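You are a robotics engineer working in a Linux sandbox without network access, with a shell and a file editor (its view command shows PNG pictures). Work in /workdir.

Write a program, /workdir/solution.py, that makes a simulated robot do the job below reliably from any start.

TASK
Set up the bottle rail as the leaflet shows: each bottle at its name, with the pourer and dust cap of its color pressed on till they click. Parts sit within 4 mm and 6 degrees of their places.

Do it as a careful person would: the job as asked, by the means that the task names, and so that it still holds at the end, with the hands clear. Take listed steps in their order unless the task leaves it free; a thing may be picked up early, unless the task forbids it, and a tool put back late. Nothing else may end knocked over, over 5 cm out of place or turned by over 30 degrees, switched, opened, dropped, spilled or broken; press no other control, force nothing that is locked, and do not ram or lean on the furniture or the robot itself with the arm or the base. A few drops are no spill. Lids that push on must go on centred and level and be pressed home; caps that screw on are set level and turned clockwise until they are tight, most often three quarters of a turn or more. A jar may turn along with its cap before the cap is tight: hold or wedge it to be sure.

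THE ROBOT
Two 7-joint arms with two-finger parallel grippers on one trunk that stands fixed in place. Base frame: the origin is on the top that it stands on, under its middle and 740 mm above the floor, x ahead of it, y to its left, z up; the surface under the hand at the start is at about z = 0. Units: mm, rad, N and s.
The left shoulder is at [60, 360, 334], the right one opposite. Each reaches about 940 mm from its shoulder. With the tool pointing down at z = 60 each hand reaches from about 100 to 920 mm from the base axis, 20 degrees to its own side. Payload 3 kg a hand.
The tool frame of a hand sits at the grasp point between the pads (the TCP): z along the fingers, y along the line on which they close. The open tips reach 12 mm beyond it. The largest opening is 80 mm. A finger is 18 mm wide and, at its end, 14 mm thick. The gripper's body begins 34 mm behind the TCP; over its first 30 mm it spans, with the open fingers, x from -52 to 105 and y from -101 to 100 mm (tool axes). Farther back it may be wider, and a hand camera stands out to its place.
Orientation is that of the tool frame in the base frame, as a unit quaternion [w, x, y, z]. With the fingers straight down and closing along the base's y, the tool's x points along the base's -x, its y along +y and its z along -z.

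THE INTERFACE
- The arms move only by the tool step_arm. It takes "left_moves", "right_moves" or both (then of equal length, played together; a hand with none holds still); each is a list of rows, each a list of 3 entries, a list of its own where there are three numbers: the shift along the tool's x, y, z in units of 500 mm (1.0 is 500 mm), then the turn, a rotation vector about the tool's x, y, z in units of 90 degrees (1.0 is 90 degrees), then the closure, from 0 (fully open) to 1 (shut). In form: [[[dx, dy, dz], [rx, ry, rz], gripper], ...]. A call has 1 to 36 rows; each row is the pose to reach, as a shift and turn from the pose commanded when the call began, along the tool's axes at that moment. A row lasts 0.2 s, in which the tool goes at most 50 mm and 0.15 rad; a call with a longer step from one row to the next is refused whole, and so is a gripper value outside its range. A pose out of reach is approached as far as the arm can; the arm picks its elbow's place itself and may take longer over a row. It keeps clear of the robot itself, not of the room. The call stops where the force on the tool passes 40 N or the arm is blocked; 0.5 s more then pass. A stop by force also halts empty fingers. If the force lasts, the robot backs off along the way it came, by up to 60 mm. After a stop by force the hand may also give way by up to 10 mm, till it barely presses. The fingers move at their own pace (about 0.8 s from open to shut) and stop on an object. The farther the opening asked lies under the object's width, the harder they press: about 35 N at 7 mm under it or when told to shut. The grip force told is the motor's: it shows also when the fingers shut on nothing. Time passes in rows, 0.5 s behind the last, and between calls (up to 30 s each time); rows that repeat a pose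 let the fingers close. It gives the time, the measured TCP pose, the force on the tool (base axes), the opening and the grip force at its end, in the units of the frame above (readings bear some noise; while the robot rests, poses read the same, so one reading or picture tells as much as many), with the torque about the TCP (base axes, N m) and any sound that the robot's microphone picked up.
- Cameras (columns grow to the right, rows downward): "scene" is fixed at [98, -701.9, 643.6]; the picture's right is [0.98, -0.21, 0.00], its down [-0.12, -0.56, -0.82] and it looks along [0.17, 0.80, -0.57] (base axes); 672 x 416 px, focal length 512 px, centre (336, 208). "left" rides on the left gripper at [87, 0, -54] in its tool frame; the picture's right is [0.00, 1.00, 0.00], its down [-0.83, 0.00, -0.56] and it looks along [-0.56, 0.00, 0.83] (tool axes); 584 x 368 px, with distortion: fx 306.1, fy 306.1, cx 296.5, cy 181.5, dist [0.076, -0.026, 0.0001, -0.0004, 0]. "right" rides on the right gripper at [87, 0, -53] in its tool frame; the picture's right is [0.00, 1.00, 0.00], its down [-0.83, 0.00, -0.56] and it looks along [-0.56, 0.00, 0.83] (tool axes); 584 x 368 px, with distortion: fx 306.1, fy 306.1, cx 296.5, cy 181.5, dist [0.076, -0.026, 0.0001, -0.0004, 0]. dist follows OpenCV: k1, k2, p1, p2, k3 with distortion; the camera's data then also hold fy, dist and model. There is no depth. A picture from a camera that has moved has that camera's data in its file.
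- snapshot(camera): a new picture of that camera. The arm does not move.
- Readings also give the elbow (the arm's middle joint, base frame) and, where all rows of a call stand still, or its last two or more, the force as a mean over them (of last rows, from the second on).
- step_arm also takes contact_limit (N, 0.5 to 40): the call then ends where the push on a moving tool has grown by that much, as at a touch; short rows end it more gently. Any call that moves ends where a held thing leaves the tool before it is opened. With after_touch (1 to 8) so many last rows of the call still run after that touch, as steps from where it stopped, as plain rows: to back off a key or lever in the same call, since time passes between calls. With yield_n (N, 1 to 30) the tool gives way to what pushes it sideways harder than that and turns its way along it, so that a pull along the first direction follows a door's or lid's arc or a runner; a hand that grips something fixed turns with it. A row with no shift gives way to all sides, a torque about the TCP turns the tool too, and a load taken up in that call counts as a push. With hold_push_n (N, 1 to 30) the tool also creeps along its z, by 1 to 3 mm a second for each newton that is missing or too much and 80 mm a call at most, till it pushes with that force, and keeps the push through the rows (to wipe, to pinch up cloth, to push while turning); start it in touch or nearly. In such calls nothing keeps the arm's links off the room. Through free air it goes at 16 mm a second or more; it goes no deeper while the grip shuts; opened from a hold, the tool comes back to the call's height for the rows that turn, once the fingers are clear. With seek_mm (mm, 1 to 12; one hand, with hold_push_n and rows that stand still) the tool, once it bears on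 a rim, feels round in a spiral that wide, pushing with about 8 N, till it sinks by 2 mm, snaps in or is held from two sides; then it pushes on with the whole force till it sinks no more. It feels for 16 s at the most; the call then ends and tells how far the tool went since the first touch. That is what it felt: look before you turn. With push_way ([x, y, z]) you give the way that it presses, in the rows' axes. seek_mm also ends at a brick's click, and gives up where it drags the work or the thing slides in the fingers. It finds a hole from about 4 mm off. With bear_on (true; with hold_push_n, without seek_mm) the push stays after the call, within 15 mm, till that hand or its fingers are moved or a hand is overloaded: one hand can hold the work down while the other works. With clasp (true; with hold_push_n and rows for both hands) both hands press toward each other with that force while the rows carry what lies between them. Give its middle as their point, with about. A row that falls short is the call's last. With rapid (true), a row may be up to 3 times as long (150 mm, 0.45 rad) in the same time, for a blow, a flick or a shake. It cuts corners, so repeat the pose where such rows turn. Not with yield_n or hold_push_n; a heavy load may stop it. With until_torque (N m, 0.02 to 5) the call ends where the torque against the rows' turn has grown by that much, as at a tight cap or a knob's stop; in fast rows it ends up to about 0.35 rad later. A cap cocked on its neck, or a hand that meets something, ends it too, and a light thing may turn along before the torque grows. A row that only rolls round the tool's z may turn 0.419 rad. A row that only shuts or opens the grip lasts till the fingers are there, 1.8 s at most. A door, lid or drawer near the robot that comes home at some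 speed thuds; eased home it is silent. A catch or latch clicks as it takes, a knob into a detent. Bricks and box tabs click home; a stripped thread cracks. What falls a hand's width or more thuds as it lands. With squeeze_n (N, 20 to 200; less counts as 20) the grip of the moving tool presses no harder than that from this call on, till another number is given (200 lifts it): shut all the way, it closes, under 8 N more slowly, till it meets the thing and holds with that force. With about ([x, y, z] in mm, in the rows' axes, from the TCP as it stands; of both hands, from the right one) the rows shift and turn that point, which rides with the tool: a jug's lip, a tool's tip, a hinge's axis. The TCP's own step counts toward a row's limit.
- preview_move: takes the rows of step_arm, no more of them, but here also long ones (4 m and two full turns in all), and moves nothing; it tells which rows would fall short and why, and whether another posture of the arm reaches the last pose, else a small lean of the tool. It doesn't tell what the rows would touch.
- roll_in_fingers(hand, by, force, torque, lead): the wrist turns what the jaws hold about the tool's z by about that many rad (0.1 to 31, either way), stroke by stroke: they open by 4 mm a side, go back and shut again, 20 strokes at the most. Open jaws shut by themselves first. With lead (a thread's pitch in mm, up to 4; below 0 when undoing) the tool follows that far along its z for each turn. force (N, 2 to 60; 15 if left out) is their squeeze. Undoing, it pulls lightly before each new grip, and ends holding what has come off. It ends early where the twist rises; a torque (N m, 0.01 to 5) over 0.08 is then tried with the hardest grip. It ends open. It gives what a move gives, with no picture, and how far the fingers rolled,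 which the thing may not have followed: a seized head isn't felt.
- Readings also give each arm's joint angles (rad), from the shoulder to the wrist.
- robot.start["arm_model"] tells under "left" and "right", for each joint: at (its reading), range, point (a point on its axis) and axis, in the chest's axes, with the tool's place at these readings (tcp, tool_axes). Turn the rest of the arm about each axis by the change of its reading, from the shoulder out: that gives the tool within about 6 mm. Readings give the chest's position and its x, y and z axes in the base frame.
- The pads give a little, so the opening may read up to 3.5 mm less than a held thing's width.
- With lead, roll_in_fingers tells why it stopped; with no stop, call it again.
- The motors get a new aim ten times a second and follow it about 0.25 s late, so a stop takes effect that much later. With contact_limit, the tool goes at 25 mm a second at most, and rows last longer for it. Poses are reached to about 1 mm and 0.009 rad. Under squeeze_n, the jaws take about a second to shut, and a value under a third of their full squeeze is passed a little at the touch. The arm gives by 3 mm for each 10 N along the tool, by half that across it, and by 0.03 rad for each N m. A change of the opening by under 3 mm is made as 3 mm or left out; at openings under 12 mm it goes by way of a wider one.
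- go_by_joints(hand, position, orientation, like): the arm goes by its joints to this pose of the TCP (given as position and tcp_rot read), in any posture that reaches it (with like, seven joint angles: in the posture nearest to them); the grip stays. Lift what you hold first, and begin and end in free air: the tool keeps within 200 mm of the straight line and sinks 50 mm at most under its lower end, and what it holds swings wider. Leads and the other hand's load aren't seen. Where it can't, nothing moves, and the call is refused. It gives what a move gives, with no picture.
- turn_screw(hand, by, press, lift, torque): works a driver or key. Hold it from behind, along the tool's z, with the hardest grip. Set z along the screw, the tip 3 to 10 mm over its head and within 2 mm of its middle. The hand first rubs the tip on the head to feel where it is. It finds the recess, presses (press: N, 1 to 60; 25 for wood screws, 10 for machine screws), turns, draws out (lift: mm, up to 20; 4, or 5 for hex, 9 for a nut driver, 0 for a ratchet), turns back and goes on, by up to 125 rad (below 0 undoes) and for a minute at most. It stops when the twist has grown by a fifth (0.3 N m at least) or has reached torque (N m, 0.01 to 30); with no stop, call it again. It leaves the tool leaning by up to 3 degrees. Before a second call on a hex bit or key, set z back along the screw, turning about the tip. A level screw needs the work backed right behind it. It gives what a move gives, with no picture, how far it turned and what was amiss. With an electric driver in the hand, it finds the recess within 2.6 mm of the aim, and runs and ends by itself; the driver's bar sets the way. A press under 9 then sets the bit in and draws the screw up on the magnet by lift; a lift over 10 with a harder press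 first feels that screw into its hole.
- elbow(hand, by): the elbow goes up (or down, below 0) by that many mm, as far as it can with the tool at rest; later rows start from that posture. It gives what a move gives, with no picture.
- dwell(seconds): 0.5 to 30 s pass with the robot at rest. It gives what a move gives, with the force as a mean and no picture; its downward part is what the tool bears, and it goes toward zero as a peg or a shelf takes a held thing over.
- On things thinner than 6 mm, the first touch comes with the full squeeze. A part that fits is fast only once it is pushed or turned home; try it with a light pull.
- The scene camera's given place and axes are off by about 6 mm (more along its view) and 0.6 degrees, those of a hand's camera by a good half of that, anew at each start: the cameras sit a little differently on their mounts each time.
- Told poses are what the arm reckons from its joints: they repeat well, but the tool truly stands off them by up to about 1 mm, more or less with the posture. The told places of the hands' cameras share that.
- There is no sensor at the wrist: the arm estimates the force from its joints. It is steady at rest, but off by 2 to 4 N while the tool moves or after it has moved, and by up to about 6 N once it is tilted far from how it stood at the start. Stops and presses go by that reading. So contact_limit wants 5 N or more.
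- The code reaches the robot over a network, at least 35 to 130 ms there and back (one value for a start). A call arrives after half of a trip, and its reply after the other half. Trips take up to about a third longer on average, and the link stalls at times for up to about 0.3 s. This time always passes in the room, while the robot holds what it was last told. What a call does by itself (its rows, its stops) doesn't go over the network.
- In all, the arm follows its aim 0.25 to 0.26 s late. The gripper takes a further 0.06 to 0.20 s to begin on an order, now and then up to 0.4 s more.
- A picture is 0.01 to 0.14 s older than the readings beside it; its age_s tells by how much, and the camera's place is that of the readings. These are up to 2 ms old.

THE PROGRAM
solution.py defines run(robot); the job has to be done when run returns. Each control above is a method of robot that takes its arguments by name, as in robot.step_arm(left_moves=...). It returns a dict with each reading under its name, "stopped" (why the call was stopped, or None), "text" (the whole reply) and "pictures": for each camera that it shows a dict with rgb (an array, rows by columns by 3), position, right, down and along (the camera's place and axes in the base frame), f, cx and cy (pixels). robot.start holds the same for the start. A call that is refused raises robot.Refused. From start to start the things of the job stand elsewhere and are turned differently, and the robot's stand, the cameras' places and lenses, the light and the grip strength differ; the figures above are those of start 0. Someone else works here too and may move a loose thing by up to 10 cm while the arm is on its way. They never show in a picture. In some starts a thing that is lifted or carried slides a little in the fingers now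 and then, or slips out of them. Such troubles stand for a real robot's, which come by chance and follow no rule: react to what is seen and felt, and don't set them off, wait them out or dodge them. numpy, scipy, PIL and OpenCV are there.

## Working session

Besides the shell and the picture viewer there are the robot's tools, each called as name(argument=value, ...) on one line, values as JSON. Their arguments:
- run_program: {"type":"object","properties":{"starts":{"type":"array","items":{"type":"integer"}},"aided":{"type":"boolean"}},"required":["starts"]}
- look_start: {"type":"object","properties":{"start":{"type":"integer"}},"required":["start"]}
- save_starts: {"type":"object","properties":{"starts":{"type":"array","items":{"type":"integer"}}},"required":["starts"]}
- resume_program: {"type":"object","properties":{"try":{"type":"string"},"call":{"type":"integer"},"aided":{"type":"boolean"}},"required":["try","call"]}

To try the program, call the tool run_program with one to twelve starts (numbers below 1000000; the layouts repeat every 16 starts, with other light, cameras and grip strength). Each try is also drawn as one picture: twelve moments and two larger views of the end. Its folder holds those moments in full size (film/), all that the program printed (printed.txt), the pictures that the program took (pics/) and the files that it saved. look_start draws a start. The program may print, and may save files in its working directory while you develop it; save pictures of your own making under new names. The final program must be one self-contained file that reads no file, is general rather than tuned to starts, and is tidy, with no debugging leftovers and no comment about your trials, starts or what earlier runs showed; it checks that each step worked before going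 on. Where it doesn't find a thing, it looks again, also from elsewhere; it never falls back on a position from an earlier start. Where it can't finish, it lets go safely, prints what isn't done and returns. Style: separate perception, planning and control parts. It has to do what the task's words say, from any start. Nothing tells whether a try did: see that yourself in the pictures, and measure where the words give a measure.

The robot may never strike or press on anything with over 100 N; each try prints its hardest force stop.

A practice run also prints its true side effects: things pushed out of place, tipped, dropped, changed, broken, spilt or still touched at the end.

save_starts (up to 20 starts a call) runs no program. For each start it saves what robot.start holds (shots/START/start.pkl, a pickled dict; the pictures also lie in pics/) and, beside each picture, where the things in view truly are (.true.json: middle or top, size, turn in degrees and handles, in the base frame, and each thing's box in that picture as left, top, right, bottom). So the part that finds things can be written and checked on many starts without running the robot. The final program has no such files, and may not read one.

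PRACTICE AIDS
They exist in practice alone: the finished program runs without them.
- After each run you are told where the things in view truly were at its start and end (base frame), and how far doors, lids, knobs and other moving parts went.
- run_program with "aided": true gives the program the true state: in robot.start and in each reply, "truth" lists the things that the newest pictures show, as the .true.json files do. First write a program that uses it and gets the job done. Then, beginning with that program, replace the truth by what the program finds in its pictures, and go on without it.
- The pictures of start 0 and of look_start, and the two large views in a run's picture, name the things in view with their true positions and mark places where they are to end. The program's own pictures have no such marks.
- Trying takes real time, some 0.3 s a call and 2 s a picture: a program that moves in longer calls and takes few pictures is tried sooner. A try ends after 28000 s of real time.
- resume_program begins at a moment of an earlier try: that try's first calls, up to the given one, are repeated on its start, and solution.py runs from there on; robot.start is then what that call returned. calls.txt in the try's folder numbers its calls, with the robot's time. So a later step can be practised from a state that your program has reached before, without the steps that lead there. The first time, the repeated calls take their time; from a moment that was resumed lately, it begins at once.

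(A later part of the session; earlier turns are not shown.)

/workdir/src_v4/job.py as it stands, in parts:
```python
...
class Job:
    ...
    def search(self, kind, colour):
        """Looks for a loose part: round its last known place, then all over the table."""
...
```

```bash
cd /workdir; cat src/kin.py src/obst.py; cat tmp/dev.py; cat tmp/sum.sh tmp/show.sh
```

```text
KEEP_OFF = 27.0


class Kinematics:
    """Forward and inverse kinematics of one arm, and the balls that enclose its links."""

    # Link, centre in the link's axes (y towards the robot's middle), radius.
    LINK_BALLS = (
        (0, 0, 62, 0, 62), (0, 0, -62, 0, 62), (0, 0, 0, -70, 80),
        (1, 0, 0, 70, 72), (1, 0, 0, 140, 60),
        (2, 0, 0, 205, 60), (2, 45, 0, 265, 66), (2, 82, 52, 316, 58), (2, 82, -52, 316, 58),
        (3, -45, 0, 50, 66), (3, -82, 0, 110, 58),
        (4, 0, 5, -225, 55), (4, 0, 40, -165, 45), (4, 0, 72, -110, 40), (4, 0, 82, -55, 44),
        (4, 0, 80, 0, 52),
        (5, 0, 0, 0, 54), (5, -44, 0, 0, 52), (5, -88, 0, -40, 50), (5, -88, 0, 15, 48),
        (6, 0, 0, -130, 52), (6, 0, 55, -130, 42), (6, 0, -55, -130, 42),
        (6, 0, 0, -66, 42), (6, 0, 42, -64, 36), (6, 0, -42, -64, 36), (6, 0, 78, -64, 36),
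        (6, 0, -78, -64, 36), (6, 55, 0, -76, 20), (6, 91, 0, -55, 23), (6, -40, 0, -52, 26),
        (6, 0, 42, -10, 27), (6, 0, -42, -10, 27), (6, 0, 0, -10, 24),
    )
    MOVING_BALLS, ARM_BALLS, HAND_BALLS = slice(5, None), slice(5, -11), slice(-11, None)

    def __init__(self, model, chest):
        points, axes = np.array(model["point"]), unit(np.array(model["axis"]))
        points = np.vstack([points, model["tcp"]])
        for joint, angle in enumerate(model["at"]):
            undo = turn_by(-angle * axes[joint])
            points[joint + 1:] = (points[joint + 1:] - points[joint]) @ undo.T + points[joint]
            axes[joint + 1:] = axes[joint + 1:] @ undo.T
        self.signs = np.sign(axes.sum(axis=1))
        self.limits = np.array(model["range"])
        self.shoulder = points[0] + chest
        in_plane = np.array([1.0, 0.0, 1.0])
        self.upper = (points[3] - points[0]) * in_plane
        self.fore = (points[4] - points[3]) * in_plane
        self.wrist_offset, _, self.tool_length = points[7] - points[4]

        balls = np.array(self.LINK_BALLS, float)
        self.ball_links = balls[:, 0].astype(int)
        self.ball_centres = balls[:, 1:4] * [1.0, -np.sign(self.shoulder[1]), 1.0]
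        self.ball_radii = balls[:, 4]
        first, second = np.meshgrid(self.ball_links, self.ball_links, indexing="ij")
        in_hand = np.arange(len(balls)) >= len(balls) + self.HAND_BALLS.start
        on_forearm = (first == 4) & (self.ball_centres[:, 2:] < -100)
        self.ball_pairs = np.nonzero(((first <= 1) & (second >= 4) & ~on_forearm.T)
                                     | (((first <= 3) | on_forearm) & in_hand))
        self.pair_spans = (self.ball_radii[:, None] + self.ball_radii + 14.0 * (first <= 1))[self.ball_pairs]

    def links(self, joints):
        """Rotations (n, 7, 3, 3) and origins (n, 7, 3) of the links; the last is the tool."""
        angles = np.atleast_2d(joints) * self.signs
        rotations, rotation = [], np.eye(3)
        for joint in range(7):
            rotation = rotation @ (turn_y if joint % 2 else turn_z)(angles[:, joint])
            rotations.append(rotation)
        shoulder = np.broadcast_to(self.shoulder, (len(angles), 3))
        elbow = shoulder + rotations[2] @ self.upper
        wrist = elbow + rotations[3] @ self.fore
        tcp = wrist + rotations[5] @ [self.wrist_offset, 0.0, self.tool_length]
        return np.stack(rotations, 1), np.stack([shoulder] * 3 + [elbow, wrist, wrist, tcp], 1)

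    def pose(self, joints):
        rotations, origins = self.links(joints)
        return Pose(origins[0, 6], rotations[0, 6])

    def balls(self, joints):
        rotations, origins = self.links(joints)
        return origins[:, self.ball_links] + np.einsum(
            "nbij,bj->nbi", rotations[:, self.ball_links], self.ball_centres)

    def surface(self, joints):
        """Points round the links, as far out as the robot keeps its other arm."""
        spokes = np.concatenate([circle(np.sin(rise) * UP, np.cos(rise), int(1 + 18 * np.cos(rise)))
                                 for rise in np.radians(np.arange(-80, 81, 20))])
        balls = self.balls(joints)[0, :, None] + (self.ball_radii[:, None, None] + KEEP_OFF) * spokes
        return balls.reshape(-1, 3)

    def self_clearance(self, balls):
        first, second = self.ball_pairs
        return (np.linalg.norm(balls[:, first] - balls[:, second], axis=-1) - self.pair_spans).min(axis=1)

    def limit_margin(self, joints):
        return np.minimum(joints - self.limits[:, 0], self.limits[:, 1] - joints).min(axis=-1)

    def postures(self, pose, last_joint=None):
        """Joint angles (n, 7) within the limits that reach the pose, over the last joint's range."""
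        if last_joint is None:
            last_joint = np.arange(*self.limits[6], 0.08)
        q7 = np.tile(last_joint * self.signs[6], 4)
        wrist_side = np.repeat([1.0, 1.0, -1.0, -1.0], len(last_joint))
        shoulder_side = np.repeat([1.0, -1.0, 1.0, -1.0], len(last_joint))
        link6 = pose.rotation @ turn_z(-q7)
        reach = pose.position - link6 @ [self.wrist_offset, 0.0, self.tool_length] - self.shoulder
        upper, fore = np.linalg.norm(self.upper), np.linalg.norm(self.fore)
        with np.errstate(invalid="ignore"):
            q4 = (np.arccos(((reach ** 2).sum(1) - upper ** 2 - fore ** 2) / (2 * upper * fore))
                  + np.arctan2(self.upper[0], self.upper[2]) - np.arctan2(self.fore[0], self.fore[2]))
            in4 = turn_y(-q4) @ self.upper + self.fore
            in6 = np.einsum("nji,nj->ni", link6, reach)
            q6 = (wrist_side * np.arccos(in4[:, 2] / np.hypot(in6[:, 0], in6[:, 2]))
                  - np.arctan2(in6[:, 0], in6[:, 2]))
            in5 = np.einsum("nij,nj->ni", turn_y(q6), in6)
            q5 = np.arctan2(in4[:, 1], in4[:, 0]) - np.arctan2(in5[:, 1], in5[:, 0])
            link3 = link6 @ turn_y(-q6) @ turn_z(-q5) @ turn_y(-q4)
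            q2 = shoulder_side * np.arccos(np.clip(link3[:, 2, 2], -1.0, 1.0))
            q1 = np.arctan2(shoulder_side * link3[:, 1, 2], shoulder_side * link3[:, 0, 2])
            q3 = np.arctan2(shoulder_side * link3[:, 2, 1], -shoulder_side * link3[:, 2, 0])
            joints = np.stack([q1, q2, q3, q4, q5, q6, q7], 1) * self.signs
            middle = self.limits.mean(axis=1)
            joints = (joints - middle + np.pi) % (2 * np.pi) - np.pi + middle
            return joints[self.limit_margin(joints) > 0]

    def follow(self, joints, poses):
        """Postures (n, m, 7) that go from n postures through m near poses with the least motion."""
        joints, track = np.array(joints, float, ndmin=2), []
        for pose in poses:
            for _ in range(3):
                rotations, origins = self.links(joints)
                axes = np.stack([rotations[:, j, :, 1 if j % 2 else 2] for j in range(7)], 1)
                axes *= self.signs[:, None]
                levers = (origins[:, 6:] - origins) / 300.0
                jacobian = np.concatenate([np.cross(axes, levers), axes], -1)
                rest = pose.rotation @ rotations[:, 6].transpose(0, 2, 1)
                error = np.c_[(pose.position - origins[:, 6]) / 300.0,
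                              Rotation.from_matrix(rest).as_rotvec()]
                damped = jacobian.transpose(0, 2, 1) @ jacobian + 1e-3 * np.eye(6)
                step = (jacobian @ np.linalg.solve(damped, error[..., None]))[..., 0]
                joints = joints + np.clip(step, -0.5, 0.5)
            missed = np.linalg.norm(self.links(joints)[1][:, 6] - pose.position, axis=1) > 2.0
            track.append(np.where(missed[:, None], 9.0, joints))
        return np.stack(track, 1)
class Obstacles:
    """What an arm has to keep off: points on the things, a floor and the two walls."""

    BACK_WALL, LEFT_WALL = 750.0, 790.0

    def __init__(self, points, floor=0.0):
        self.points, self.floor = np.concatenate(points), floor
        self.tree = cKDTree(self.points)

    def room_clearance(self, points):
        return np.minimum(points[..., 2] - self.floor, np.minimum(self.BACK_WALL - points[..., 0],
                                                                  self.LEFT_WALL - points[..., 1]))

    def ball_clearance(self, centres, radii):
        """The least gap of each set of balls (..., b, 3)."""
        distances = self.tree.query(centres, distance_upper_bound=150)[0]
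        return (np.minimum(distances, self.room_clearance(centres)) - radii).min(axis=-1)

    def box_clearance(self, poses, boxes):
        """The least gap of boxes in the tool's axes, over the poses."""
        boxes, least = np.array(boxes, float), 40.0
        low, high = boxes[:, 0].min(axis=0) - least, boxes[:, 1].max(axis=0) + least
        near = self.points[np.linalg.norm(self.points[:, :2] - poses[0].position[:2], axis=1) < 300]
        local = np.concatenate([pose.to_local(near) for pose in poses])
        local = local[((local > low) & (local < high)).all(axis=1), None]
        beyond = np.maximum(boxes[:, 0] - local, local - boxes[:, 1])
        gaps = np.linalg.norm(np.maximum(beyond, 0), axis=-1) + np.minimum(beyond.max(axis=-1), 0)
        return float(gaps.min(initial=least))

    def body_clearance(self, poses):
        corners = np.concatenate([box_corners(box) for box in HAND_BOXES])
        room = min(self.room_clearance(pose.to_base(corners)).min() for pose in (poses[0], poses[-1]))
        return min(self.box_clearance(poses, HAND_BOXES), float(room))


def stand_surface(shoulders):
    """Points round the robot's mast, which leans backward, and round the feet of its arms."""
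    points = [circle(np.array([-0.15 * height, 0, height]), 60 if height < 135 else 32, 18)
              for height in range(0, 800, 15)]
    for shoulder in shoulders:
        foot = shoulder * [1, 1, 0]
        points += [circle(foot + height * UP, np.interp(height, (65, 110), (98, 80)), 72)
                   for height in range(0, 250, 8)]
        points.append(box_surface((120, 190, 70), 15) + foot - [100, 0, 0])
    return np.concatenate(points)


# ---- development logging only
import pickle, time as _time, traceback
np.set_printoptions(suppress=True, linewidth=200)
_BN={'blue':'light rum','yellow':'gold rum','red':'dark rum','green':'lime juice'}
_D=dict(f=None,truth={},log=[],link=None,pic=None,t=0,n=0)
def _w(*a): print('%3d %4.0f'%(_D['n'],_D['t']),*a,file=_D['f'],flush=True)
def _tn(p): return 'small %s bottle'%_BN[p.colour] if p.kind=='bottle' else p.colour+(' pourer' if p.kind=='pourer' else ' dust cap')
def _err(p,axes=None):
    t=_D['truth'].get(_tn(p))
    if not t: return ''
    e=p.point(p.shape.length/2)-t['centre']
    w=unit((p.middle-_D['pic'].camera.position)*[1,1,0]); e=np.array([e@w,e@np.cross(UP,w),e[2]])
    return 'err(depth,lat,z) %s tilt %.0f/%.0f'%(e.round(1),np.degrees(np.arccos(np.clip(p.axis[2],-1,1))),t['tilt'])+(' yaw %.0f/%.0f'%(np.degrees(p.azimuth),t['yaw']) if p.kind=='cap' and not p.standing else '')
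_call=Link.call
def _logged_call(self,control,**kw):
    h=kw.get('hand') or kw.get('camera') or ('left' if 'left_moves' in kw else 'right'); q0=np.array(self.readings[h+'_joint angles']); t0=self.readings['time_s']
    try: r=_call(self,control,**kw)
    except Mishap as m: _w('  REFUSED',control,h,m,kw.get('position'),kw.get('like'),q0); raise
    _D['n']+=1; R=self.readings; _D['t']=R['time_s']; q=np.array(R[h+'_joint angles'])
    if control=='snapshot':
        old=_D['truth']; new={t['name']:t for t in r.get('truth',[])}
        _D['truth']=new; _D.setdefault('all',{})
        for n,t in new.items():
            o=_D['all'].get(n)
            if o and np.linalg.norm(np.subtract(o['centre'],t['centre']))>3 and not any(a.held and _tn(a.held)==n for a in _D['job'].arms.values()): _w('  (truth moved)',n,o['centre'],'->',t['centre'],t['tilt'])
            _D['all'][n]=t
    x=(' STOP '+r['stopped'][:150] if r.get('stopped') else '')+(' HEARD '+str(r['heard']) if r.get('heard') else '')+(' OUT-OF-REACH' if 'out of reach' in r['text'] else '')
    if control=='go_by_joints': _w('  gj',h[0],np.round(kw['position']),'dq %.2f dt %.1f off %.2f'%(np.abs(q-q0).max(),R['time_s']-t0,np.abs(q-kw['like']).max()),q.round(2),x)
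    if control=='step_arm': _w('  st',h[0],len(kw[h+'_moves']),kw.get('contact_limit',''),R[h+'_position'],'F',R[h+'_contact_force'],'w',R[h+'_gripper_width'],R[h+'_grasp_force'],q.round(2),x)
    return r
Link.call=_logged_call
_look=Arm.look
def _logged_look(self):
    p=_look(self); q=copy.copy(p); q.__dict__.pop('maps',None); q.rgb=q.rgb.astype(np.uint8)
    P=lambda a:(a.position,a.rotation); T=lambda a:(a.kind,a.colour,P(a.pose),a.score); sc=_D['job'].scene
    _D['log'].append(dict(n=_D['n'],hand=self.hand,by=[f.name for f in traceback.extract_stack()[-4:-1]],rgb=q.rgb,camera=P(p.camera),tool=P(p.tool),opening=p.opening,joints=self.joints,focal=p.focal,centre=p.centre,dist=p.distortion,truth=_D['truth'],held=self.held and T(self.held),parts=[T(a) for a in sc.parts.values()],fix={k:getattr(sc,k) and P(getattr(sc,k)) for k in ('rail','block','leaflet')},plates=sc.plates,seated=set(_D['job'].seated)))
    _D['pic']=p; return p
Arm.look=_logged_look
def _wrap(name,show):
    f=globals()[name]
    def g(*a,**k):
        r=f(*a,**k); _w(name,show(r,*a)); return r
    globals()[name]=g
_wrap('find_parts',lambda r,pics,*a:''.join('\n            %s %.2f %s'%(n,p.score,_err(p)) for n,p in r.items()))
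_wrap('measure_held',lambda r,pic,h:'%s %.2f shift %s turn %.1f %s'%(r.name,r.score,(r.pose.position-h.pose.position).round(1),np.degrees(angle_between(r.axis,h.axis)),_err(r.at(pic.tool.carry(r.pose)))))
_wrap('measure_seated',lambda r,pic,p:'%s %.2f shift %s %s'%(r.name,r.score,(r.pose.position-p.pose.position).round(1),_err(r)))
_wrap('measure_rail',lambda r,pics,p:'%.2f n%d shift %s true %s got %s'%(r.support,r.points,(r.pose.position-p.position).round(1),(_D['truth'].get('bottle rail') or {}).get('centre'),r.pose.position.round(1)))
_wrap('find_fixture',lambda r,pics,n:'%s %.2f %s'%(n,r.support,r.pose.position.round(1)))
_wrap('calibrate_mount',lambda r,*a:'%.2f %s'%(r[1],r[0].position.round(1)))
_wrap('plan_move_aside',lambda r,*a:r and r.middle.round())
_choose=Job.choose
def _logged_choose(self,parts):
    t=_time.process_time(); r=_choose(self,parts)
    if r: a,p,v,s=r; _w('\n==== choose',a.hand,p.name,p.middle.round(),'aside' if s else '','az %.0f lean %.0f h %d open %.0f cost %.1f cpu %.0f'%(np.degrees(v.grasp.azimuth),np.degrees(v.grasp.lean),v.grasp.height,v.opening,v.cost,_time.process_time()-t))
    return r
Job.choose=_logged_choose
_hold=Arm.take_hold
def _logged_hold(self,part): _w('take_hold %.2f'%part.score,_err(part)); return _hold(self,part)
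Arm.take_hold=_logged_hold
_push=Job.put_on
def _logged_push(self,arm,goal): _w('push_home goal',goal.position.round(1),'slant %.0f'%np.degrees(angle_between(goal.rotation[:,2],-UP))); return _push(self,arm,goal)
Job.put_on=_logged_push
def _mishap_init(self,*a): Exception.__init__(self,*a); _w('MISHAP',*a)
Mishap.__init__=_mishap_init
_init=Job.__init__
def _job_init(self,robot): _D['job']=self; _init(self,robot)
Job.__init__=_job_init
_run=run
def run(robot):
    _D['f']=open('dev.txt','w'); t=_time.time()
    try: _run(robot)
    finally:
        pickle.dump(_D['log'],open('looks.pkl','wb')); _w('real %.0f cpu %.0f'%(_time.time()-t,_time.process_time()))
#!/bin/bash
# sum.sh runs... : mishaps and moved things per run
for r in "$@"; do echo "## $r: $(tail -1 /workdir/runs/$r/dev.txt)"; grep -E "MISHAP|REFUSED|aside|thud|OUT-OF" /workdir/runs/$r/dev.txt | grep -v "a move was refused: it found no way there; nothing moved$" | sed -E 's/ \[[- 0-9.]{30,}\] ?/ /; s/a move was refused: it found no way there; nothing moved//' | cut -c1-130; done
#!/bin/bash
# show.sh run from to : dev log without joint angles and neighbour lists
awk -v a=$2 -v b=$3 '{n=$1+0; if ($1 ~ /^[0-9]+$/) c=n; if (c>=a && c<=b) print}' /workdir/runs/$1/dev.txt | grep -v '^            ' | sed -E 's/ \[[- 0-9.]{30,}\] ?/ /; s/stopped in row/row/; s/\((left|right) hand\): //; s/the force on the tool changed by as much as was asked.*/limit/' | cut -c1-${4:-170}
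```

```bash
cd /workdir; tmp/sum.sh 031_start1000 031_start1002 031_start1004 031_start1005 031_start1006 031_start1007 031_start1008 031_start1003 031_start1001 031_start1009
```

```text
## 031_start1000: 540  828 real 1480 cpu 170
113  161 MISHAP the yellow bottle does not go home
296  435 MISHAP the red pourer lies otherwise than planned
==== choose right blue pourer [ 476. -233.   15.] aside az 0 lean 20 h 51 open 17 cost 4.5 cpu 5
341  513 plan_move_aside [ 576. -366.   15.]
==== choose left red cap [394. -82.   8.] aside az 180 lean -35 h 16 open 35 cost 1.2 cpu 10
430  648 plan_move_aside [407. 275.   8.]
==== choose left green cap [ 211. -314.    8.] aside az 0 lean 20 h 16 open 36 cost 1.5 cpu 8
480  724 plan_move_aside [ 294. -345.    8.]
==== choose left yellow cap [  92. -218.    8.] aside az 270 lean 20 h 16 open 53 cost 3.1 cpu 7
532  809 MISHAP the yellow cap has moved
533  811 MISHAP the left arm has no free way home
533  811 MISHAP the left arm has no free way home
533  811 MISHAP the left arm has no free way home
533  811 MISHAP the left arm has no free way home
533  811 MISHAP the left arm has no free way home
533  811 MISHAP the left arm has no free way home
533  811 MISHAP the left arm has no free way home
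## 031_start1002: 479  721 real 1340 cpu 144
305  460 MISHAP the red cap slipped out of the fingers
361  543   gj l [306. -92. 287.] dq 0.48 dt 2.4 off 1.42  STOP stopped (left hand): the held thing left the tool; the commanded po
362  543 MISHAP the blue cap slipped out of the fingers
## 031_start1004: 505  826 real 1500 cpu 188
307  520 MISHAP the yellow cap slipped out of the fingers
388  640 MISHAP the blue cap lies otherwise than planned
==== choose left blue cap [ 146. -239.    8.] aside az 180 lean 20 h 16 open 37 cost 1.3 cpu 3
437  705 MISHAP the blue cap slipped out of the fingers
==== choose left blue cap [ 148. -242.    8.] aside az 180 lean 20 h 16 open 37 cost 2.0 cpu 6
460  748 plan_move_aside [402. 339.   8.]
## 031_start1005: 521  861 real 1522 cpu 178
285  478 MISHAP the green cap slipped out of the fingers
==== choose left yellow cap [ 201. -162.    8.] aside az 180 lean 0 h 16 open 36 cost 0.8 cpu 9
340  564 MISHAP the yellow cap slipped out of the fingers
==== choose right yellow cap [ 200. -163.    8.] aside az 0 lean -20 h 16 open 37 cost 1.2 cpu 11
359  604 plan_move_aside [ 323. -422.    8.]
==== choose right red cap [316. -94.   8.] aside az 345 lean 20 h 16 open 28 cost 3.4 cpu 10
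411  687 plan_move_aside [ 316. -444.    8.]
411  687   REFUSED go_by_joints right  [409.22634479870317, -291.60314666898864, 140.20523624531666] [0.8047114284546706, -0.09655
413  699   REFUSED go_by_joints right  [316.31084434369563, -444.4681860192587, 110.09993735932548] [0.8965273232283982, 0.1994465
==== choose left blue cap [ 187. -305.    8.] aside az 195 lean 20 h 16 open 40 cost 3.7 cpu 4
472  780 MISHAP the blue cap slipped out of the fingers
## 031_start1006: 462  725 real 1348 cpu 161
==== choose left yellow cap [210.  72.   8.] aside az 165 lean -35 h 16 open 44 cost 1.6 cpu 5
388  605 plan_move_aside [ 323. -299.    8.]
408  644 MISHAP the yellow cap slipped out of the fingers
## 031_start1007: 499  856 real 1519 cpu 197
 99  198 MISHAP the green bottle slipped out of the fingers
143  279 MISHAP the blue bottle slipped out of the fingers
160  318   REFUSED go_by_joints left  [168.19089546725962, 207.6888556351195, 246.49185662324743] [-0.7715304431487523, 0.60596996
160  318   REFUSED go_by_joints left  [180.25471804254295, 173.86443834528671, 311.8537499084956] [-0.6022652215743761, 0.04748498
327  588   gj r [376. 117. 298.] dq 0.08 dt 2.1 off 2.35  STOP stopped (right hand): the held thing left the tool; the commanded p
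328  588 MISHAP the green cap slipped out of the fingers
329  590   gj r [ 301. -124.  349.] dq 0.44 dt 1.7 off 0.01  HEARD thud
==== choose right green cap [ 317. -367.    8.] aside az 180 lean -35 h 16 open 35 cost 0.9 cpu 5
448  760 plan_move_aside [ 304. -356.    8.]
## 031_start1008: 545  819 real 1472 cpu 180
175  253 MISHAP the blue bottle does not go home
==== choose right yellow pourer [ 387. -118.   17.] aside az 165 lean 0 h 30 open 52 cost 1.1 cpu 7
320  490 plan_move_aside [ 540. -334.   17.]
330  514 MISHAP the yellow pourer lies otherwise than planned
379  584 MISHAP the green cap has moved
==== choose left red cap [277. -72.   8.] aside az 270 lean -35 h 16 open 53 cost 2.5 cpu 5
499  748 plan_move_aside [318. 263.   8.]
## 031_start1003: 478  762 real 1377 cpu 167
 68  119 MISHAP the yellow bottle slipped out of the fingers
==== choose right yellow pourer [390. -80.  17.] aside az 165 lean 0 h 38 open 56 cost 1.6 cpu 3
265  442 plan_move_aside [ 545. -282.   17.]
345  566 MISHAP the blue cap lies otherwise than planned
==== choose left yellow cap [ 88. -88.   8.] aside az 180 lean 12 h 16 open 38 cost 0.6 cpu 3
431  683 plan_move_aside [398. 257.   8.]
## 031_start1001: 433  658 real 1199 cpu 134
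125  220   REFUSED go_by_joints left  [266.08765464073855, 72.51172612649466, 440.2098614525352] [-0.365465619535314, 0.4233729243
==== choose left blue cap [  88. -224.    8.] aside az 0 lean 20 h 16 open 37 cost 2.1 cpu 4
385  582 plan_move_aside [ 262. -220.    8.]
## 031_start1009: 448  697 real 1278 cpu 149
==== choose right green pourer [ 501. -157.   16.] aside az 180 lean 0 h 30 open 49 cost 0.6 cpu 6
193  310 plan_move_aside [ 564. -312.   16.]
210  351   REFUSED go_by_joints right  [167.12274968116643, 85.13575958312751, 317.0366252089185] [0.20337308000437018, -0.6590468
211  353   REFUSED go_by_joints right  [167.12274968116643, 85.13575958312751, 317.0366252089185] [0.20337308000437018, -0.6590468
```

```bash
cd /workdir; tmp/show.sh 031_start1000 515 540 230; sed -n '/^53[0-3]/p' runs/031_start1000/dev.txt | cut -c1-250 | head -20
```

```text
515  779   st r 6 8.0 [284.6, -92.7, 205.5] F [0.9, 0.9, 2.2] w 13.6 14.5 
516  781   st r 9 18.0 [284.7, -93.1, 201.4] F [-0.5, 0.3, -1.4] w 13.6 14.4  STOP row 8 limit
517  782   st r 1  [284.8, -93.0, 201.7] F [-0.6, 0.5, -1.6] w 13.6 15.1 
518  782   st r 1  [284.5, -92.8, 202.9] F [-0.6, 0.6, 2.1] w 37.7 0.0 
519  783   st r 2  [284.2, -92.9, 232.1] F [-0.5, -0.2, 0.7] w 37.7 0.1 
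521  784   (truth moved) green dust cap [276.0, -93.0, 220.0] -> [276.0, -94.0, 199.0] 0
521  784 measure_seated green cap 0.84 shift [-2.3 -0.8 -0.4] err(depth,lat,z) [ 2.7 -0.9  1. ] tilt 0/0
522  786   st r 3  [284.2, -92.9, 299.9] F [-0.6, 0.6, 1.6] w 37.7 0.1 
522  786 
==== choose left yellow cap [  92. -218.    8.] aside az 270 lean 20 h 16 open 53 cost 3.1 cpu 7
523  798   gj r [ 522. -610.  389.] dq 2.72 dt 12.0 off 0.10 
524  801   gj l [490.  -6. 296.] dq 0.83 dt 2.9 off 0.02 
525  803   gj l [  99. -187.  255.] dq 0.46 dt 2.3 off 0.00 
526  804   st l 1  [100.1, -187.3, 254.7] F [-0.8, -0.1, -0.4] w 52.7 0.0 
527  806   st l 6  [100.0, -187.0, 105.5] F [-1.2, -0.2, -0.5] w 52.7 0.0 
529  807 find_parts 
530  808   st l 2  [95.2, -205.1, 51.2] F [-0.5, 0.0, -1.2] w 52.7 0.0 
532  809   (truth moved) yellow dust cap [92.0, -218.0, 8.0] -> [158.0, -243.0, 8.0] 93
532  809 MISHAP the yellow cap has moved
533  811   st l 2  [98.2, -187.0, 104.8] F [-1.5, -0.2, -0.4] w 52.7 0.1 
533  811 MISHAP the left arm has no free way home
533  811 MISHAP the left arm has no free way home
533  811 MISHAP the left arm has no free way home
533  811 MISHAP the left arm has no free way home
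533  811 MISHAP the left arm has no free way home
533  811 MISHAP the left arm has no free way home
533  811 MISHAP the left arm has no free way home
534  817   gj l [ 276. -145.  399.] dq 0.77 dt 6.0 off 0.05 
535  819   gj l [180.  18. 309.] dq 0.88 dt 2.0 off 0.06 
536  820   st l 1  [180.4, 18.1, 309.1] F [0.0, -2.0, 0.6] w 79.6 0.1 
538  821 measure_seated blue cap 0.76 shift [-1.  -1.  -0.7] err(depth,lat,z) [-3.2  0.1  1.1] tilt 0/0
538  821 measure_seated red cap 0.59 shift [-0.7  0.4 -0.4] err(depth,lat,z) [-1.9  0.3  1. ] tilt 0/0
538  821 measure_seated green cap 0.70 shift [ 0.7  0.4 -0. ] err(depth,lat,z) [-2.4  0.1  1. ] tilt 0/0
539  825   gj l [540. 291. 378.] dq 1.70 dt 3.7 off 0.02 
540  828   gj l [522. 610. 389.] dq 1.07 dt 2.5 off 0.07 
540  828 real 1480 cpu 170
530  808   st l 2  [95.2, -205.1, 51.2] F [-0.5, 0.0, -1.2] w 52.7 0.0 [ 1.01  0.6   0.34  2.25 -0.92  0.03  0.4 ] 
532  809   (truth moved) yellow dust cap [92.0, -218.0, 8.0] -> [158.0, -243.0, 8.0] 93
532  809 MISHAP the yellow cap has moved
533  811   st l 2  [98.2, -187.0, 104.8] F [-1.5, -0.2, -0.4] w 52.7 0.1 [ 0.78  0.45  0.57  2.37 -0.8   0.1   0.28] 
533  811 MISHAP the left arm has no free way home
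533  811 MISHAP the left arm has no free way home
533  811 MISHAP the left arm has no free way home
533  811 MISHAP the left arm has no free way home
533  811 MISHAP the left arm has no free way home
533  811 MISHAP the left arm has no free way home
533  811 MISHAP the left arm has no free way home
```

```bash
cd /workdir; tmp/show.sh 031_start1002 292 312 200; echo; tmp/show.sh 031_start1002 350 368 200; echo; tmp/show.sh 031_start1004 296 312 200; echo;  tmp/show.sh 031_start1004 428 440 200
```

```text
292  442 measure_seated blue pourer 0.80 shift [-0.4  0.5 -0.1] err(depth,lat,z) [-0.4  0.1 -0.5] tilt 0/0
292  442 measure_seated yellow pourer 0.85 shift [0.1 0.1 0.2] err(depth,lat,z) [ 0.3 -0.4 -0.2] tilt 0/0
292  442 measure_seated green pourer 0.82 shift [1.  1.  0.1] err(depth,lat,z) [ 1.3 -0.7 -0.6] tilt 0/0
292  442 measure_seated red pourer 0.82 shift [0.2 0.1 0. ] err(depth,lat,z) [-0.1 -0.5 -0.1] tilt 0/0
292  442 
==== choose right red cap [199. -84.   8.]  az 0 lean -30 h 19 open 37 cost 1.9 cpu 4
293  449   gj r [248. -71. 249.] dq 1.06 dt 6.4 off 0.03 
294  450   st r 1  [248.7, -71.6, 248.6] F [1.6, 1.9, -1.0] w 37.7 0.1 
295  451   st r 5  [248.2, -71.4, 98.7] F [1.4, -1.4, -0.7] w 37.7 0.1 
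297  452 find_parts 
298  454   st r 2  [222.0, -79.9, 49.2] F [0.6, 1.2, -2.4] w 37.7 0.1 
301  456   st r 1  [217.8, -80.4, 42.2] F [0.9, 1.4, 0.2] w 37.7 0.1 
302  457   st r 6 8.0 [203.5, -84.9, 16.4] F [1.1, -1.8, -0.2] w 37.7 0.0 
302  457 take_hold 0.90 err(depth,lat,z) [ 0.7  0.4 -0.2] tilt 93/94 yaw 15/15
303  458   st r 1  [203.5, -84.9, 16.4] F [1.0, -1.7, -0.1] w 11.9 3.5 
304  460   st r 10  [249.2, -72.3, 100.6] F [2.8, 0.5, -3.8] w 10.5 0.0  STOP row 5 the held thing left the tool; the commanded pose is now the measured one
305  460 MISHAP the red cap slipped out of the fingers
306  461   gj r [ 344. -146.  231.] dq 0.32 dt 1.5 off 0.04 
307  462   gj r [314. -97. 348.] dq 0.40 dt 1.3 off 0.01 
308  464   st r 1  [314.0, -97.4, 348.7] F [0.4, -0.7, -2.2] w 79.9 0.1 
310  465 find_parts 
310  465 
==== choose right yellow cap [ 191. -197.    8.]  az 0 lean -38 h 19 open 38 cost 2.2 cpu 4
311  472   gj r [ 203. -136.  241.] dq 1.18 dt 6.7 off 0.01 
312  473   st r 1  [203.5, -135.7, 241.6] F [2.5, 1.4, 1.5] w 37.7 0.1 

350  529   st l 5  [165.8, -163.7, 91.7] F [-1.3, -0.8, -0.1] w 37.4 0.2 
352  530 find_parts 
353  531   st l 2  [131.3, -170.7, 45.9] F [-0.7, -1.3, -0.1] w 37.4 0.1 
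356  533   st l 1  [126.6, -171.9, 40.2] F [-0.9, -1.7, 0.3] w 37.4 0.0 
357  535   st l 7 8.0 [108.4, -174.8, 16.2] F [-1.1, -1.2, -0.3] w 37.4 0.1 
357  535 take_hold 0.92 err(depth,lat,z) [ 0.2  0.2 -0.2] tilt 93/94 yaw 11/11
358  536   st l 1  [108.5, -174.8, 16.2] F [-1.1, -1.1, -0.3] w 15.0 1.3 
359  538   st l 1  [108.5, -174.8, 16.2] F [-1.1, -1.1, -0.3] w 11.2 4.1 
360  540   st l 10  [165.6, -163.4, 241.8] F [-0.6, 1.1, -0.7] w 11.2 4.0 
361  543   gj l [306. -92. 287.] dq 0.48 dt 2.4 off 1.42  STOP stopped the held thing left the tool; the commanded pose is now the measured one HEARD thud, thud
362  543 MISHAP the blue cap slipped out of the fingers
363  546   gj l [596. 275. 360.] dq 1.31 dt 3.2 off 0.02 
364  548   gj l [522. 610. 390.] dq 0.86 dt 2.2 off 0.09 
365  552   gj r [ 287. -148.  348.] dq 1.80 dt 3.7 off 0.01 
366  554   st r 1  [286.9, -147.7, 347.3] F [2.4, 1.3, -0.5] w 79.9 0.0 
368  554   (truth moved) blue dust cap [432.0, -92.0, 16.0] -> [424.0, -100.0, 8.0] 93
368  554 find_parts 
368  554 
==== choose right blue cap [ 425. -101.    8.]  az 0 lean -15 h 19 open 36 cost 1.9 cpu 5

296  509   st r 1  [196.6, -68.2, 241.4] F [0.1, 0.8, -2.9] w 37.4 0.0 
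297  511   st r 5  [196.3, -68.3, 91.1] F [-1.6, 1.0, -1.2] w 37.4 0.0 
299  512 find_parts 
300  513   st r 2  [170.8, -93.6, 46.0] F [-0.6, 0.6, -1.7] w 37.4 0.1 
303  515   st r 1  [168.1, -97.9, 40.5] F [0.2, 0.4, -1.7] w 37.4 0.1 
304  517   st r 6 8.0 [156.8, -112.9, 16.1] F [-0.9, -0.4, -1.0] w 37.4 0.1 
304  517 take_hold 0.95 err(depth,lat,z) [ 0.8 -0.   0.2] tilt 94/94 yaw 53/53
305  518   st r 1  [156.7, -113.0, 16.2] F [-0.6, -0.2, -0.6] w 11.0 4.8 
306  520   st r 10  [191.9, -66.4, 241.6] F [0.8, 1.0, 0.3] w 11.0 0.1 
307  520 MISHAP the yellow cap slipped out of the fingers
308  522   gj r [242. -31. 354.] dq 0.34 dt 1.4 off 0.05 
309  523   st r 1  [242.5, -30.9, 354.1] F [-3.2, 0.7, -3.5] w 80.1 0.1 
311  524 find_parts 
311  524 
==== choose left red cap [269. -97.   8.]  az 0 lean -15 h 19 open 36 cost 1.6 cpu 5
312  534   gj r [ 522. -610.  390.] dq 2.48 dt 9.7 off 0.09 

429  696 find_parts 
430  697   st l 2  [156.6, -229.5, 51.3] F [-1.7, 0.5, -0.6] w 38.5 0.0 
433  699   st l 1  [153.9, -232.6, 43.8] F [-1.2, 0.6, -0.9] w 38.5 0.1 
434  701   st l 7 8.0 [145.2, -238.4, 15.8] F [-2.4, 0.5, -0.5] w 38.5 0.1 
434  701 take_hold 0.93 err(depth,lat,z) [ 1.   0.1 -0.1] tilt 94/94 yaw 37/37
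435  703   st l 1  [145.2, -238.4, 15.8] F [-2.6, 0.2, -0.7] w 10.1 5.0 
436  705   st l 10  [172.0, -218.7, 255.3] F [-3.2, 1.4, 0.5] w 11.2 0.0 
437  705 MISHAP the blue cap slipped out of the fingers
438  706   st l 1  [185.9, -193.5, 254.8] F [-2.4, 0.6, 0.0] w 11.2 0.1 
439  709   gj l [550. 147. 354.] dq 0.75 dt 2.9 off 0.05 
440  712   gj l [522. 610. 390.] dq 1.21 dt 2.8 off 0.08 
```

```bash
cd /workdir; cat > tmp/capstat.py <<'EOF'
import re,glob,sys,os
rows=[]
for f in sorted(glob.glob('/workdir/runs/*/dev.txt')):
    L=open(f).read().split('\n'); run=f.split('/')[-2]
    cur=None
    for i,l in enumerate(L):
        if l.startswith('==== choose'):
            m=re.match(r'==== choose (\w+) (\w+) (\w+) \[(.*?)\] (aside)? ?az (-?\d+) lean (-?\d+) h (\d+)',l)
            cur=m.groups() if m else None
        if 'take_hold' in l and cur and cur[2]=='cap':
            g=[];j=i+1
            while j<len(L) and re.search(r' st \w 1 ',L[j]):
                m=re.search(r'w ([\d.]+) (-?[\d.]+)',L[j]); g.append((float(m[1]),float(m[2]))); j+=1
            out='ok'; seq=[]
            k=j
            while k<len(L) and not L[k].startswith('==== choose'):
                m=re.search(r' st \w \d+ .* w ([\d.]+) (-?[\d.]+)',L[k])
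                if m and float(m[1])<20: seq.append((float(m[1]),float(m[2])))
                if 'slipped' in L[k] or 'missed' in L[k]: out='SLIP@%d'%(k-j); break
                k+=1
            tilt=re.search(r'tilt (\d+)/(\d+)',l)
            rows.append((run,cur[0][0],cur[1],cur[4] or '',int(cur[5]),int(cur[6]),tilt[2] if tilt else '?',g,seq[:3],out))
for r in rows:
    if r[0]>=sys.argv[1]: print(*r)
EOF
python3 tmp/capstat.py 031
```

```text
031_start1000 l blue  0 0 94 [(11.6, 2.4)] [(11.6, 2.8), (11.6, 2.7), (11.6, 2.7)] ok
031_start1000 l red aside 180 -35 94 [(11.6, 3.0)] [(11.9, 4.1), (11.6, 2.7), (11.6, 4.1)] ok
031_start1000 l red  0 -15 93 [(11.2, 3.0)] [(11.2, 3.5), (11.2, 2.6), (11.2, 3.5)] ok
031_start1000 l green aside 0 20 94 [(11.6, 4.3)] [(11.6, 3.9), (11.6, 3.9), (11.6, 3.5)] ok
031_start1000 r green  0 -38 93 [(14.6, 0.1), (13.6, 14.4)] [(13.6, 15.2), (13.6, 15.5), (13.6, 14.9)] ok
031_start1001 r yellow  0 -30 94 [(11.4, 2.6)] [(11.4, 2.8), (11.4, 2.9), (11.4, 2.1)] ok
031_start1001 r red  0 -30 94 [(11.4, 3.2)] [(11.4, 4.2), (11.2, 3.4), (11.2, 3.1)] ok
031_start1001 r green  0 -38 94 [(11.7, 3.5)] [(11.2, 4.0), (11.2, 4.3), (11.2, 4.5)] ok
031_start1001 l blue aside 0 20 94 [(12.1, 6.7)] [(12.1, 6.5), (12.1, 6.6), (12.1, 6.6)] ok
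031_start1001 l blue  0 -30 93 [(14.3, 0.1), (13.4, 15.0)] [(13.6, 16.9), (13.6, 15.9), (13.6, 16.6)] ok
031_start1002 r red  0 -30 94 [(11.9, 3.5)] [(10.5, 0.0)] SLIP@1
031_start1002 r yellow  0 -38 94 [(11.9, 2.6)] [(11.9, 2.7), (11.9, 2.4), (11.9, 2.8)] ok
031_start1002 l blue  0 -38 94 [(15.0, 1.3), (11.2, 4.1)] [(11.2, 4.0)] SLIP@2
031_start1002 r blue  0 -15 93 [(11.6, 2.2)] [(11.6, 2.6), (11.6, 2.0), (11.6, 2.0)] ok
031_start1002 l green  0 -15 94 [(11.2, 4.8)] [(11.2, 5.1), (11.2, 5.1), (11.2, 4.5)] ok
031_start1002 l red  0 -15 93 [(12.9, 3.9)] [(11.9, 2.0), (12.2, 2.8), (11.9, 1.7)] ok
031_start1003 r red  0 -15 94 [(11.6, 2.8)] [(11.6, 2.8), (11.6, 2.9), (11.6, 2.5)] ok
031_start1003 r blue  0 -30 94 [(11.8, 4.0)] [(11.8, 3.9), (11.8, 3.4), (11.8, 3.6)] ok
031_start1003 l green  0 0 94 [(11.6, 2.9)] [(11.6, 3.6), (11.8, 3.7), (11.8, 2.8)] ok
031_start1003 l yellow aside 180 12 94 [(11.6, 2.6)] [(11.8, 2.7), (11.6, 2.7), (11.6, 3.1)] ok
031_start1003 l yellow  0 -15 93 [(11.4, 2.8)] [(11.4, 2.9), (11.4, 2.8), (11.4, 3.3)] ok
031_start1004 r yellow  0 -38 94 [(11.0, 4.8)] [(11.0, 0.1)] SLIP@1
031_start1004 l red  0 -15 94 [(12.1, 2.4)] [(12.1, 1.8), (12.1, 1.9), (12.1, 2.1)] ok
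031_start1004 l yellow  0 -30 93 [(15.0, 0.1), (13.9, 6.9)] [(13.9, 6.7), (13.9, 6.8), (13.9, 7.1)] ok
031_start1004 l green  0 -15 94 [(12.1, 2.5)] [(12.1, 2.8), (12.1, 2.6), (12.1, 2.7)] ok
031_start1004 l blue aside 180 20 94 [(10.1, 5.0)] [(11.2, 0.0)] SLIP@1
031_start1004 l blue aside 180 20 93 [(12.3, 3.1)] [(12.1, 2.7), (12.1, 2.1), (12.1, 1.7)] ok
031_start1004 l blue  0 -30 93 [(12.3, 3.2)] [(12.1, 2.1), (11.9, 2.2), (11.9, 2.0)] ok
031_start1005 l green  0 -30 94 [(10.0, 7.9)] [(11.1, 0.0)] SLIP@1
031_start1005 r green  0 -38 93 [(11.8, 4.0)] [(11.5, 3.2), (11.5, 2.3), (11.5, 2.3)] ok
031_start1005 l yellow aside 180 0 94 [(9.2, 8.9)] [(11.1, 0.1)] SLIP@1
031_start1005 r yellow aside 0 -20 93 [(14.1, 0.2), (10.4, 4.4)] [(10.4, 4.7), (10.4, 4.8), (10.4, 4.8)] ok
031_start1005 r yellow  0 -38 93 [(11.5, 2.4)] [(11.5, 2.7), (11.5, 2.3), (11.5, 2.5)] ok
031_start1005 r red aside 345 20 94 [(19.6, 0.1), (15.5, 0.0), (11.5, 2.6)] [(11.5, 2.5), (11.5, 2.9), (11.5, 2.6)] ok
031_start1005 r red  0 -38 93 [(15.5, 0.1), (11.1, 3.7)] [(11.1, 3.4), (11.1, 3.5), (11.1, 3.0)] ok
031_start1005 l blue aside 195 20 94 [(15.2, 0.1), (9.2, 8.7)] [(11.1, 0.0)] SLIP@1
031_start1005 r blue  0 -38 93 [(11.5, 2.9)] [(11.5, 3.0), (11.5, 2.2), (11.5, 2.3)] ok
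031_start1006 l red  0 -30 94 [(11.8, 3.6)] [(11.8, 3.0), (11.8, 2.6), (11.8, 2.8)] ok
031_start1006 l green  0 -15 94 [(11.8, 3.2)] [(11.8, 3.5), (11.8, 3.5), (11.8, 3.1)] ok
031_start1006 l blue  0 0 94 [(11.5, 3.5)] [(11.5, 3.2), (11.5, 3.4), (11.5, 3.3)] ok
031_start1006 l yellow aside 165 -35 94 [(19.6, 0.1), (15.8, 0.1), (11.5, 3.0)] [(11.5, 2.8), (11.5, 2.7), (11.7, 3.4)] ok
031_start1006 r yellow  0 -30 93 [(10.3, 4.7)] [(11.4, 0.1)] SLIP@1
031_start1006 r yellow  0 -30 93 [(11.4, 2.8)] [(11.4, 2.8), (11.4, 3.2), (11.4, 2.3)] ok
031_start1007 r green  0 -30 94 [(11.6, 3.7)] [(11.5, 3.5)] SLIP@2
031_start1007 r blue  0 -38 94 [(11.8, 3.6)] [(11.8, 3.6), (11.8, 3.1), (11.8, 3.0)] ok
031_start1007 r yellow  0 -38 94 [(11.5, 3.3)] [(11.5, 3.9), (11.5, 3.7), (11.5, 3.5)] ok
031_start1007 r red  0 -15 94 [(11.3, 2.4)] [(11.4, 2.7), (11.4, 2.8), (11.3, 3.0)] ok
031_start1007 r green aside 180 -35 93 [(11.5, 2.9)] [(11.4, 3.0), (11.4, 2.3), (11.5, 3.3)] ok
031_start1007 l green  0 -30 93 [(11.6, 2.8)] [(11.6, 2.1), (11.6, 2.3), (11.6, 2.3)] ok
031_start1008 r blue  0 -30 94 [(11.2, 4.5)] [(11.2, 4.7), (11.2, 4.5), (11.2, 4.4)] ok
031_start1008 r green  0 -15 93 [(11.5, 2.6)] [(11.5, 2.4), (11.5, 2.8), (11.5, 2.9)] ok
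031_start1008 l yellow  0 -15 94 [(11.8, 3.0)] [(11.8, 2.4), (11.8, 2.4), (11.8, 2.3)] ok
031_start1008 l red aside 270 -35 94 [(29.2, 1.3), (24.2, 4.1)] [] ok
031_start1008 l red  0 -38 93 [(11.8, 2.0)] [(11.8, 2.3), (11.8, 2.3), (11.8, 2.2)] ok
031_start1009 l green  270 15 0 [(12.2, 3.1)] [(12.2, 3.3), (12.2, 3.0), (12.2, 2.7)] ok
031_start1009 l yellow  0 -30 94 [(15.0, 0.1), (11.9, 2.1)] [(11.9, 1.2), (11.9, 2.4), (11.9, 2.7)] ok
031_start1009 l red  0 -38 94 [(12.2, 2.5)] [(12.2, 2.4), (12.2, 2.6), (12.2, 2.5)] ok
031_start1009 l blue  0 -38 94 [(11.9, 2.6)] [(11.9, 2.4), (11.9, 2.9), (11.9, 2.8)] ok
```

```bash
cd /workdir; python3 tmp/capstat.py 000 | awk '{split($1,a,"_"); n[a[1]]++; if ($NF ~ /SLIP/) s[a[1]]++} END {for (k in n) print k, n[k], s[k]+0}' | sort; python3 tmp/capstat.py 000 | grep -v "^031" | grep SLIP; grep -n "CAP_OPENING\|CAP_WIDTH" src_v*/ctl.py src/p1_common.py | cut -c1-170
```

```text
014 1 0
015 13 0
019 33 2
022 29 1
024 29 1
027 10 1
028 17 2
031 58 9
019_start53 l yellow  0 -38 93 [(12.2, 1.8)] [(12.2, 2.1), (11.8, 1.9), (11.8, 1.5)] SLIP@15
019_start61 l green  0 -30 94 [(12.5, 1.2)] [(11.2, 0.1)] SLIP@1
022_start53 l yellow aside 210 0 94 [(28.9, 0.0), (24.8, 0.0), (20.7, 0.0), (17.0, 0.1), (11.5, 3.1)] [(11.5, 2.8)] SLIP@5
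024_start63 r blue  0 -38 94 [(11.0, 3.3)] [(11.0, 3.6), (11.2, 4.1), (11.4, 0.1)] SLIP@7
027_start67 l blue  0 -30 94 [(12.0, 2.8), (8.8, 12.9)] [(9.7, 0.1)] SLIP@1
028_start76 l red  0 -30 93 [(11.0, 3.4)] [(11.0, 0.0)] SLIP@1
028_start76 r yellow  0 -38 93 [(11.4, 2.0), (9.5, 7.3)] [(10.3, 0.0)] SLIP@1
src_v1/ctl.py:30:    CAP_OPENING = 11.5
src_v1/ctl.py:148:            while opening > self.CAP_OPENING and self.reading("grasp_force") < 1.5:
src_v1/ctl.py:149:                opening = opening - 4 if opening > self.CAP_OPENING + 7 else self.CAP_OPENING
src_v2/ctl.py:38:    CAP_OPENING = 11.5
src_v2/ctl.py:165:            while opening > self.CAP_OPENING and self.reading("grasp_force") < 1.5:
src_v2/ctl.py:166:                opening = opening - 4 if opening > self.CAP_OPENING + 7 else self.CAP_OPENING
src_v3/ctl.py:41:    CAP_OPENING = 11.5
src_v3/ctl.py:169:            while opening > self.CAP_OPENING and self.reading("grasp_force") < 1.5:
src_v3/ctl.py:170:                opening = opening - 4 if opening > self.CAP_OPENING + 7 else self.CAP_OPENING
src_v4/ctl.py:45:    CAP_OPENING = 11.5
src_v4/ctl.py:179:            while opening > self.CAP_OPENING and self.reading("grasp_force") < 1.5:
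src_v4/ctl.py:180:                opening = opening - 4 if opening > self.CAP_OPENING + 7 else self.CAP_OPENING
src_v5/ctl.py:45:    CAP_OPENINGS, CAP_SQUEEZE = (11.0, 10.0), 1.5
src_v5/ctl.py:185:            for opening in (*np.arange(width_in_fingers(held) - 4, CAP_WIDTH, -4.0), *self.CAP_OPENINGS):
src/p1_common.py:39:CAP_WIDTH, CAP_BORE = 14.35, 10.8
```

```bash
cd /workdir; ls runs/031_start1005; head -5 runs/031_start1005/calls.txt | cut -c1-300; for a in "1005 282 286" "1005 337 341" "1005 469 473" "1004 303 307" "1004 433 437" "1006 405 409"; do set -- $a; echo "== $1"; awk -v a=$2 -v b=$3 '{n=$1+0; if (n>=a && n<=b) print}' runs/031_start$1/calls.txt | cut -c1-200; tmp/show.sh 031_start$1 $2 $3 150; done
```

```text
calls.txt
dev.txt
film
film.png
looks.pkl
pics
printed.txt
solution.py
1 1.4 s step_arm
2 3.0 s step_arm
3 6.9 s go_by_joints
4 8.4 s go_by_joints
5 9.5 s dwell
== 1005
282 474.3 s step_arm
283 475.5 s step_arm
284 478.1 s step_arm
285 478.2 s snapshot
286 481.1 s go_by_joints
282  474   st l 7 8.0 [249.9, -269.4, 16.3] F [0.5, 2.0, 2.4] w 37.4 0.0 
282  474 take_hold 0.94 err(depth,lat,z) [ 0.7 -0.1 -0.2] tilt 94/94 yaw 42/42
283  476   st l 1  [249.8, -269.5, 16.2] F [0.4, 2.1, 2.6] w 10.0 7.9 
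284  478   st l 10  [284.9, -237.8, 248.5] F [-0.2, 0.2, 0.8] w 11.1 0.0 
285  478 MISHAP the green cap slipped out of the fingers
286  481   gj l [617. 161. 381.] dq 1.16 dt 3.0 off 0.05 
== 1005
337 561.0 s step_arm
338 562.2 s step_arm
339 564.4 s step_arm
340 564.5 s snapshot
341 567.3 s go_by_joints
337  561   st l 7 8.0 [200.7, -162.1, 15.7] F [0.7, 1.4, 1.8] w 35.9 0.0 
337  561 take_hold 0.92 err(depth,lat,z) [-0.   0.3  0.4] tilt 95/94 yaw 77/78
338  562   st l 1  [200.7, -162.1, 15.6] F [0.7, 1.4, 1.8] w 9.2 8.9 
339  564   st l 8  [200.5, -161.7, 210.3] F [1.3, -0.3, 0.1] w 11.1 0.1 
340  564 MISHAP the yellow cap slipped out of the fingers
341  567   gj l [548. 172. 355.] dq 1.06 dt 2.9 off 0.03 
== 1005
469 777.0 s step_arm
470 778.0 s step_arm
471 779.8 s step_arm
472 779.9 s snapshot
473 780.8 s step_arm
469  777   st l 1  [193.9, -304.9, 15.5] F [1.9, 0.4, 2.0] w 15.2 0.1 
470  778   st l 1  [193.9, -304.9, 15.5] F [1.8, 0.4, 2.0] w 9.2 8.7 
471  780   st l 6  [225.1, -310.9, 155.5] F [1.7, 0.7, 1.2] w 11.1 0.0 
472  780 MISHAP the blue cap slipped out of the fingers
473  781   st l 1  [256.0, -310.8, 155.1] F [0.4, 0.7, 1.5] w 11.1 0.0 
== 1004
303 515.1 s step_arm
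304 516.9 s step_arm
305 517.9 s step_arm
306 520.5 s step_arm
307 520.5 s snapshot
303  515   st r 1  [168.1, -97.9, 40.5] F [0.2, 0.4, -1.7] w 37.4 0.1 
304  517   st r 6 8.0 [156.8, -112.9, 16.1] F [-0.9, -0.4, -1.0] w 37.4 0.1 
304  517 take_hold 0.95 err(depth,lat,z) [ 0.8 -0.   0.2] tilt 94/94 yaw 53/53
305  518   st r 1  [156.7, -113.0, 16.2] F [-0.6, -0.2, -0.6] w 11.0 4.8 
306  520   st r 10  [191.9, -66.4, 241.6] F [0.8, 1.0, 0.3] w 11.0 0.1 
307  520 MISHAP the yellow cap slipped out of the fingers
== 1004
433 699.3 s step_arm
434 701.3 s step_arm
435 702.6 s step_arm
436 705.2 s step_arm
437 705.3 s snapshot
433  699   st l 1  [153.9, -232.6, 43.8] F [-1.2, 0.6, -0.9] w 38.5 0.1 
434  701   st l 7 8.0 [145.2, -238.4, 15.8] F [-2.4, 0.5, -0.5] w 38.5 0.1 
434  701 take_hold 0.93 err(depth,lat,z) [ 1.   0.1 -0.1] tilt 94/94 yaw 37/37
435  703   st l 1  [145.2, -238.4, 15.8] F [-2.6, 0.2, -0.7] w 10.1 5.0 
436  705   st l 10  [172.0, -218.7, 255.3] F [-3.2, 1.4, 0.5] w 11.2 0.0 
437  705 MISHAP the blue cap slipped out of the fingers
== 1006
405 641.0 s step_arm
406 642.0 s step_arm
407 644.5 s step_arm
408 644.6 s snapshot
409 647.9 s go_by_joints
405  641   st r 6 8.0 [323.0, -299.2, 16.1] F [0.9, -1.1, -1.3] w 36.1 0.1 
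405  641 take_hold 0.91 err(depth,lat,z) [-0.3 -0.2  1.9] tilt 93/93 yaw -50/32
406  642   st r 1  [322.9, -299.5, 16.2] F [-0.2, 0.0, -0.5] w 10.3 4.7 
407  644   st r 10  [352.9, -335.6, 248.4] F [0.9, -1.0, -1.8] w 11.4 0.1 
408  644 MISHAP the yellow cap slipped out of the fingers
409  648   gj r [ 522. -610.  390.] dq 1.44 dt 3.4 off 0.08 
```

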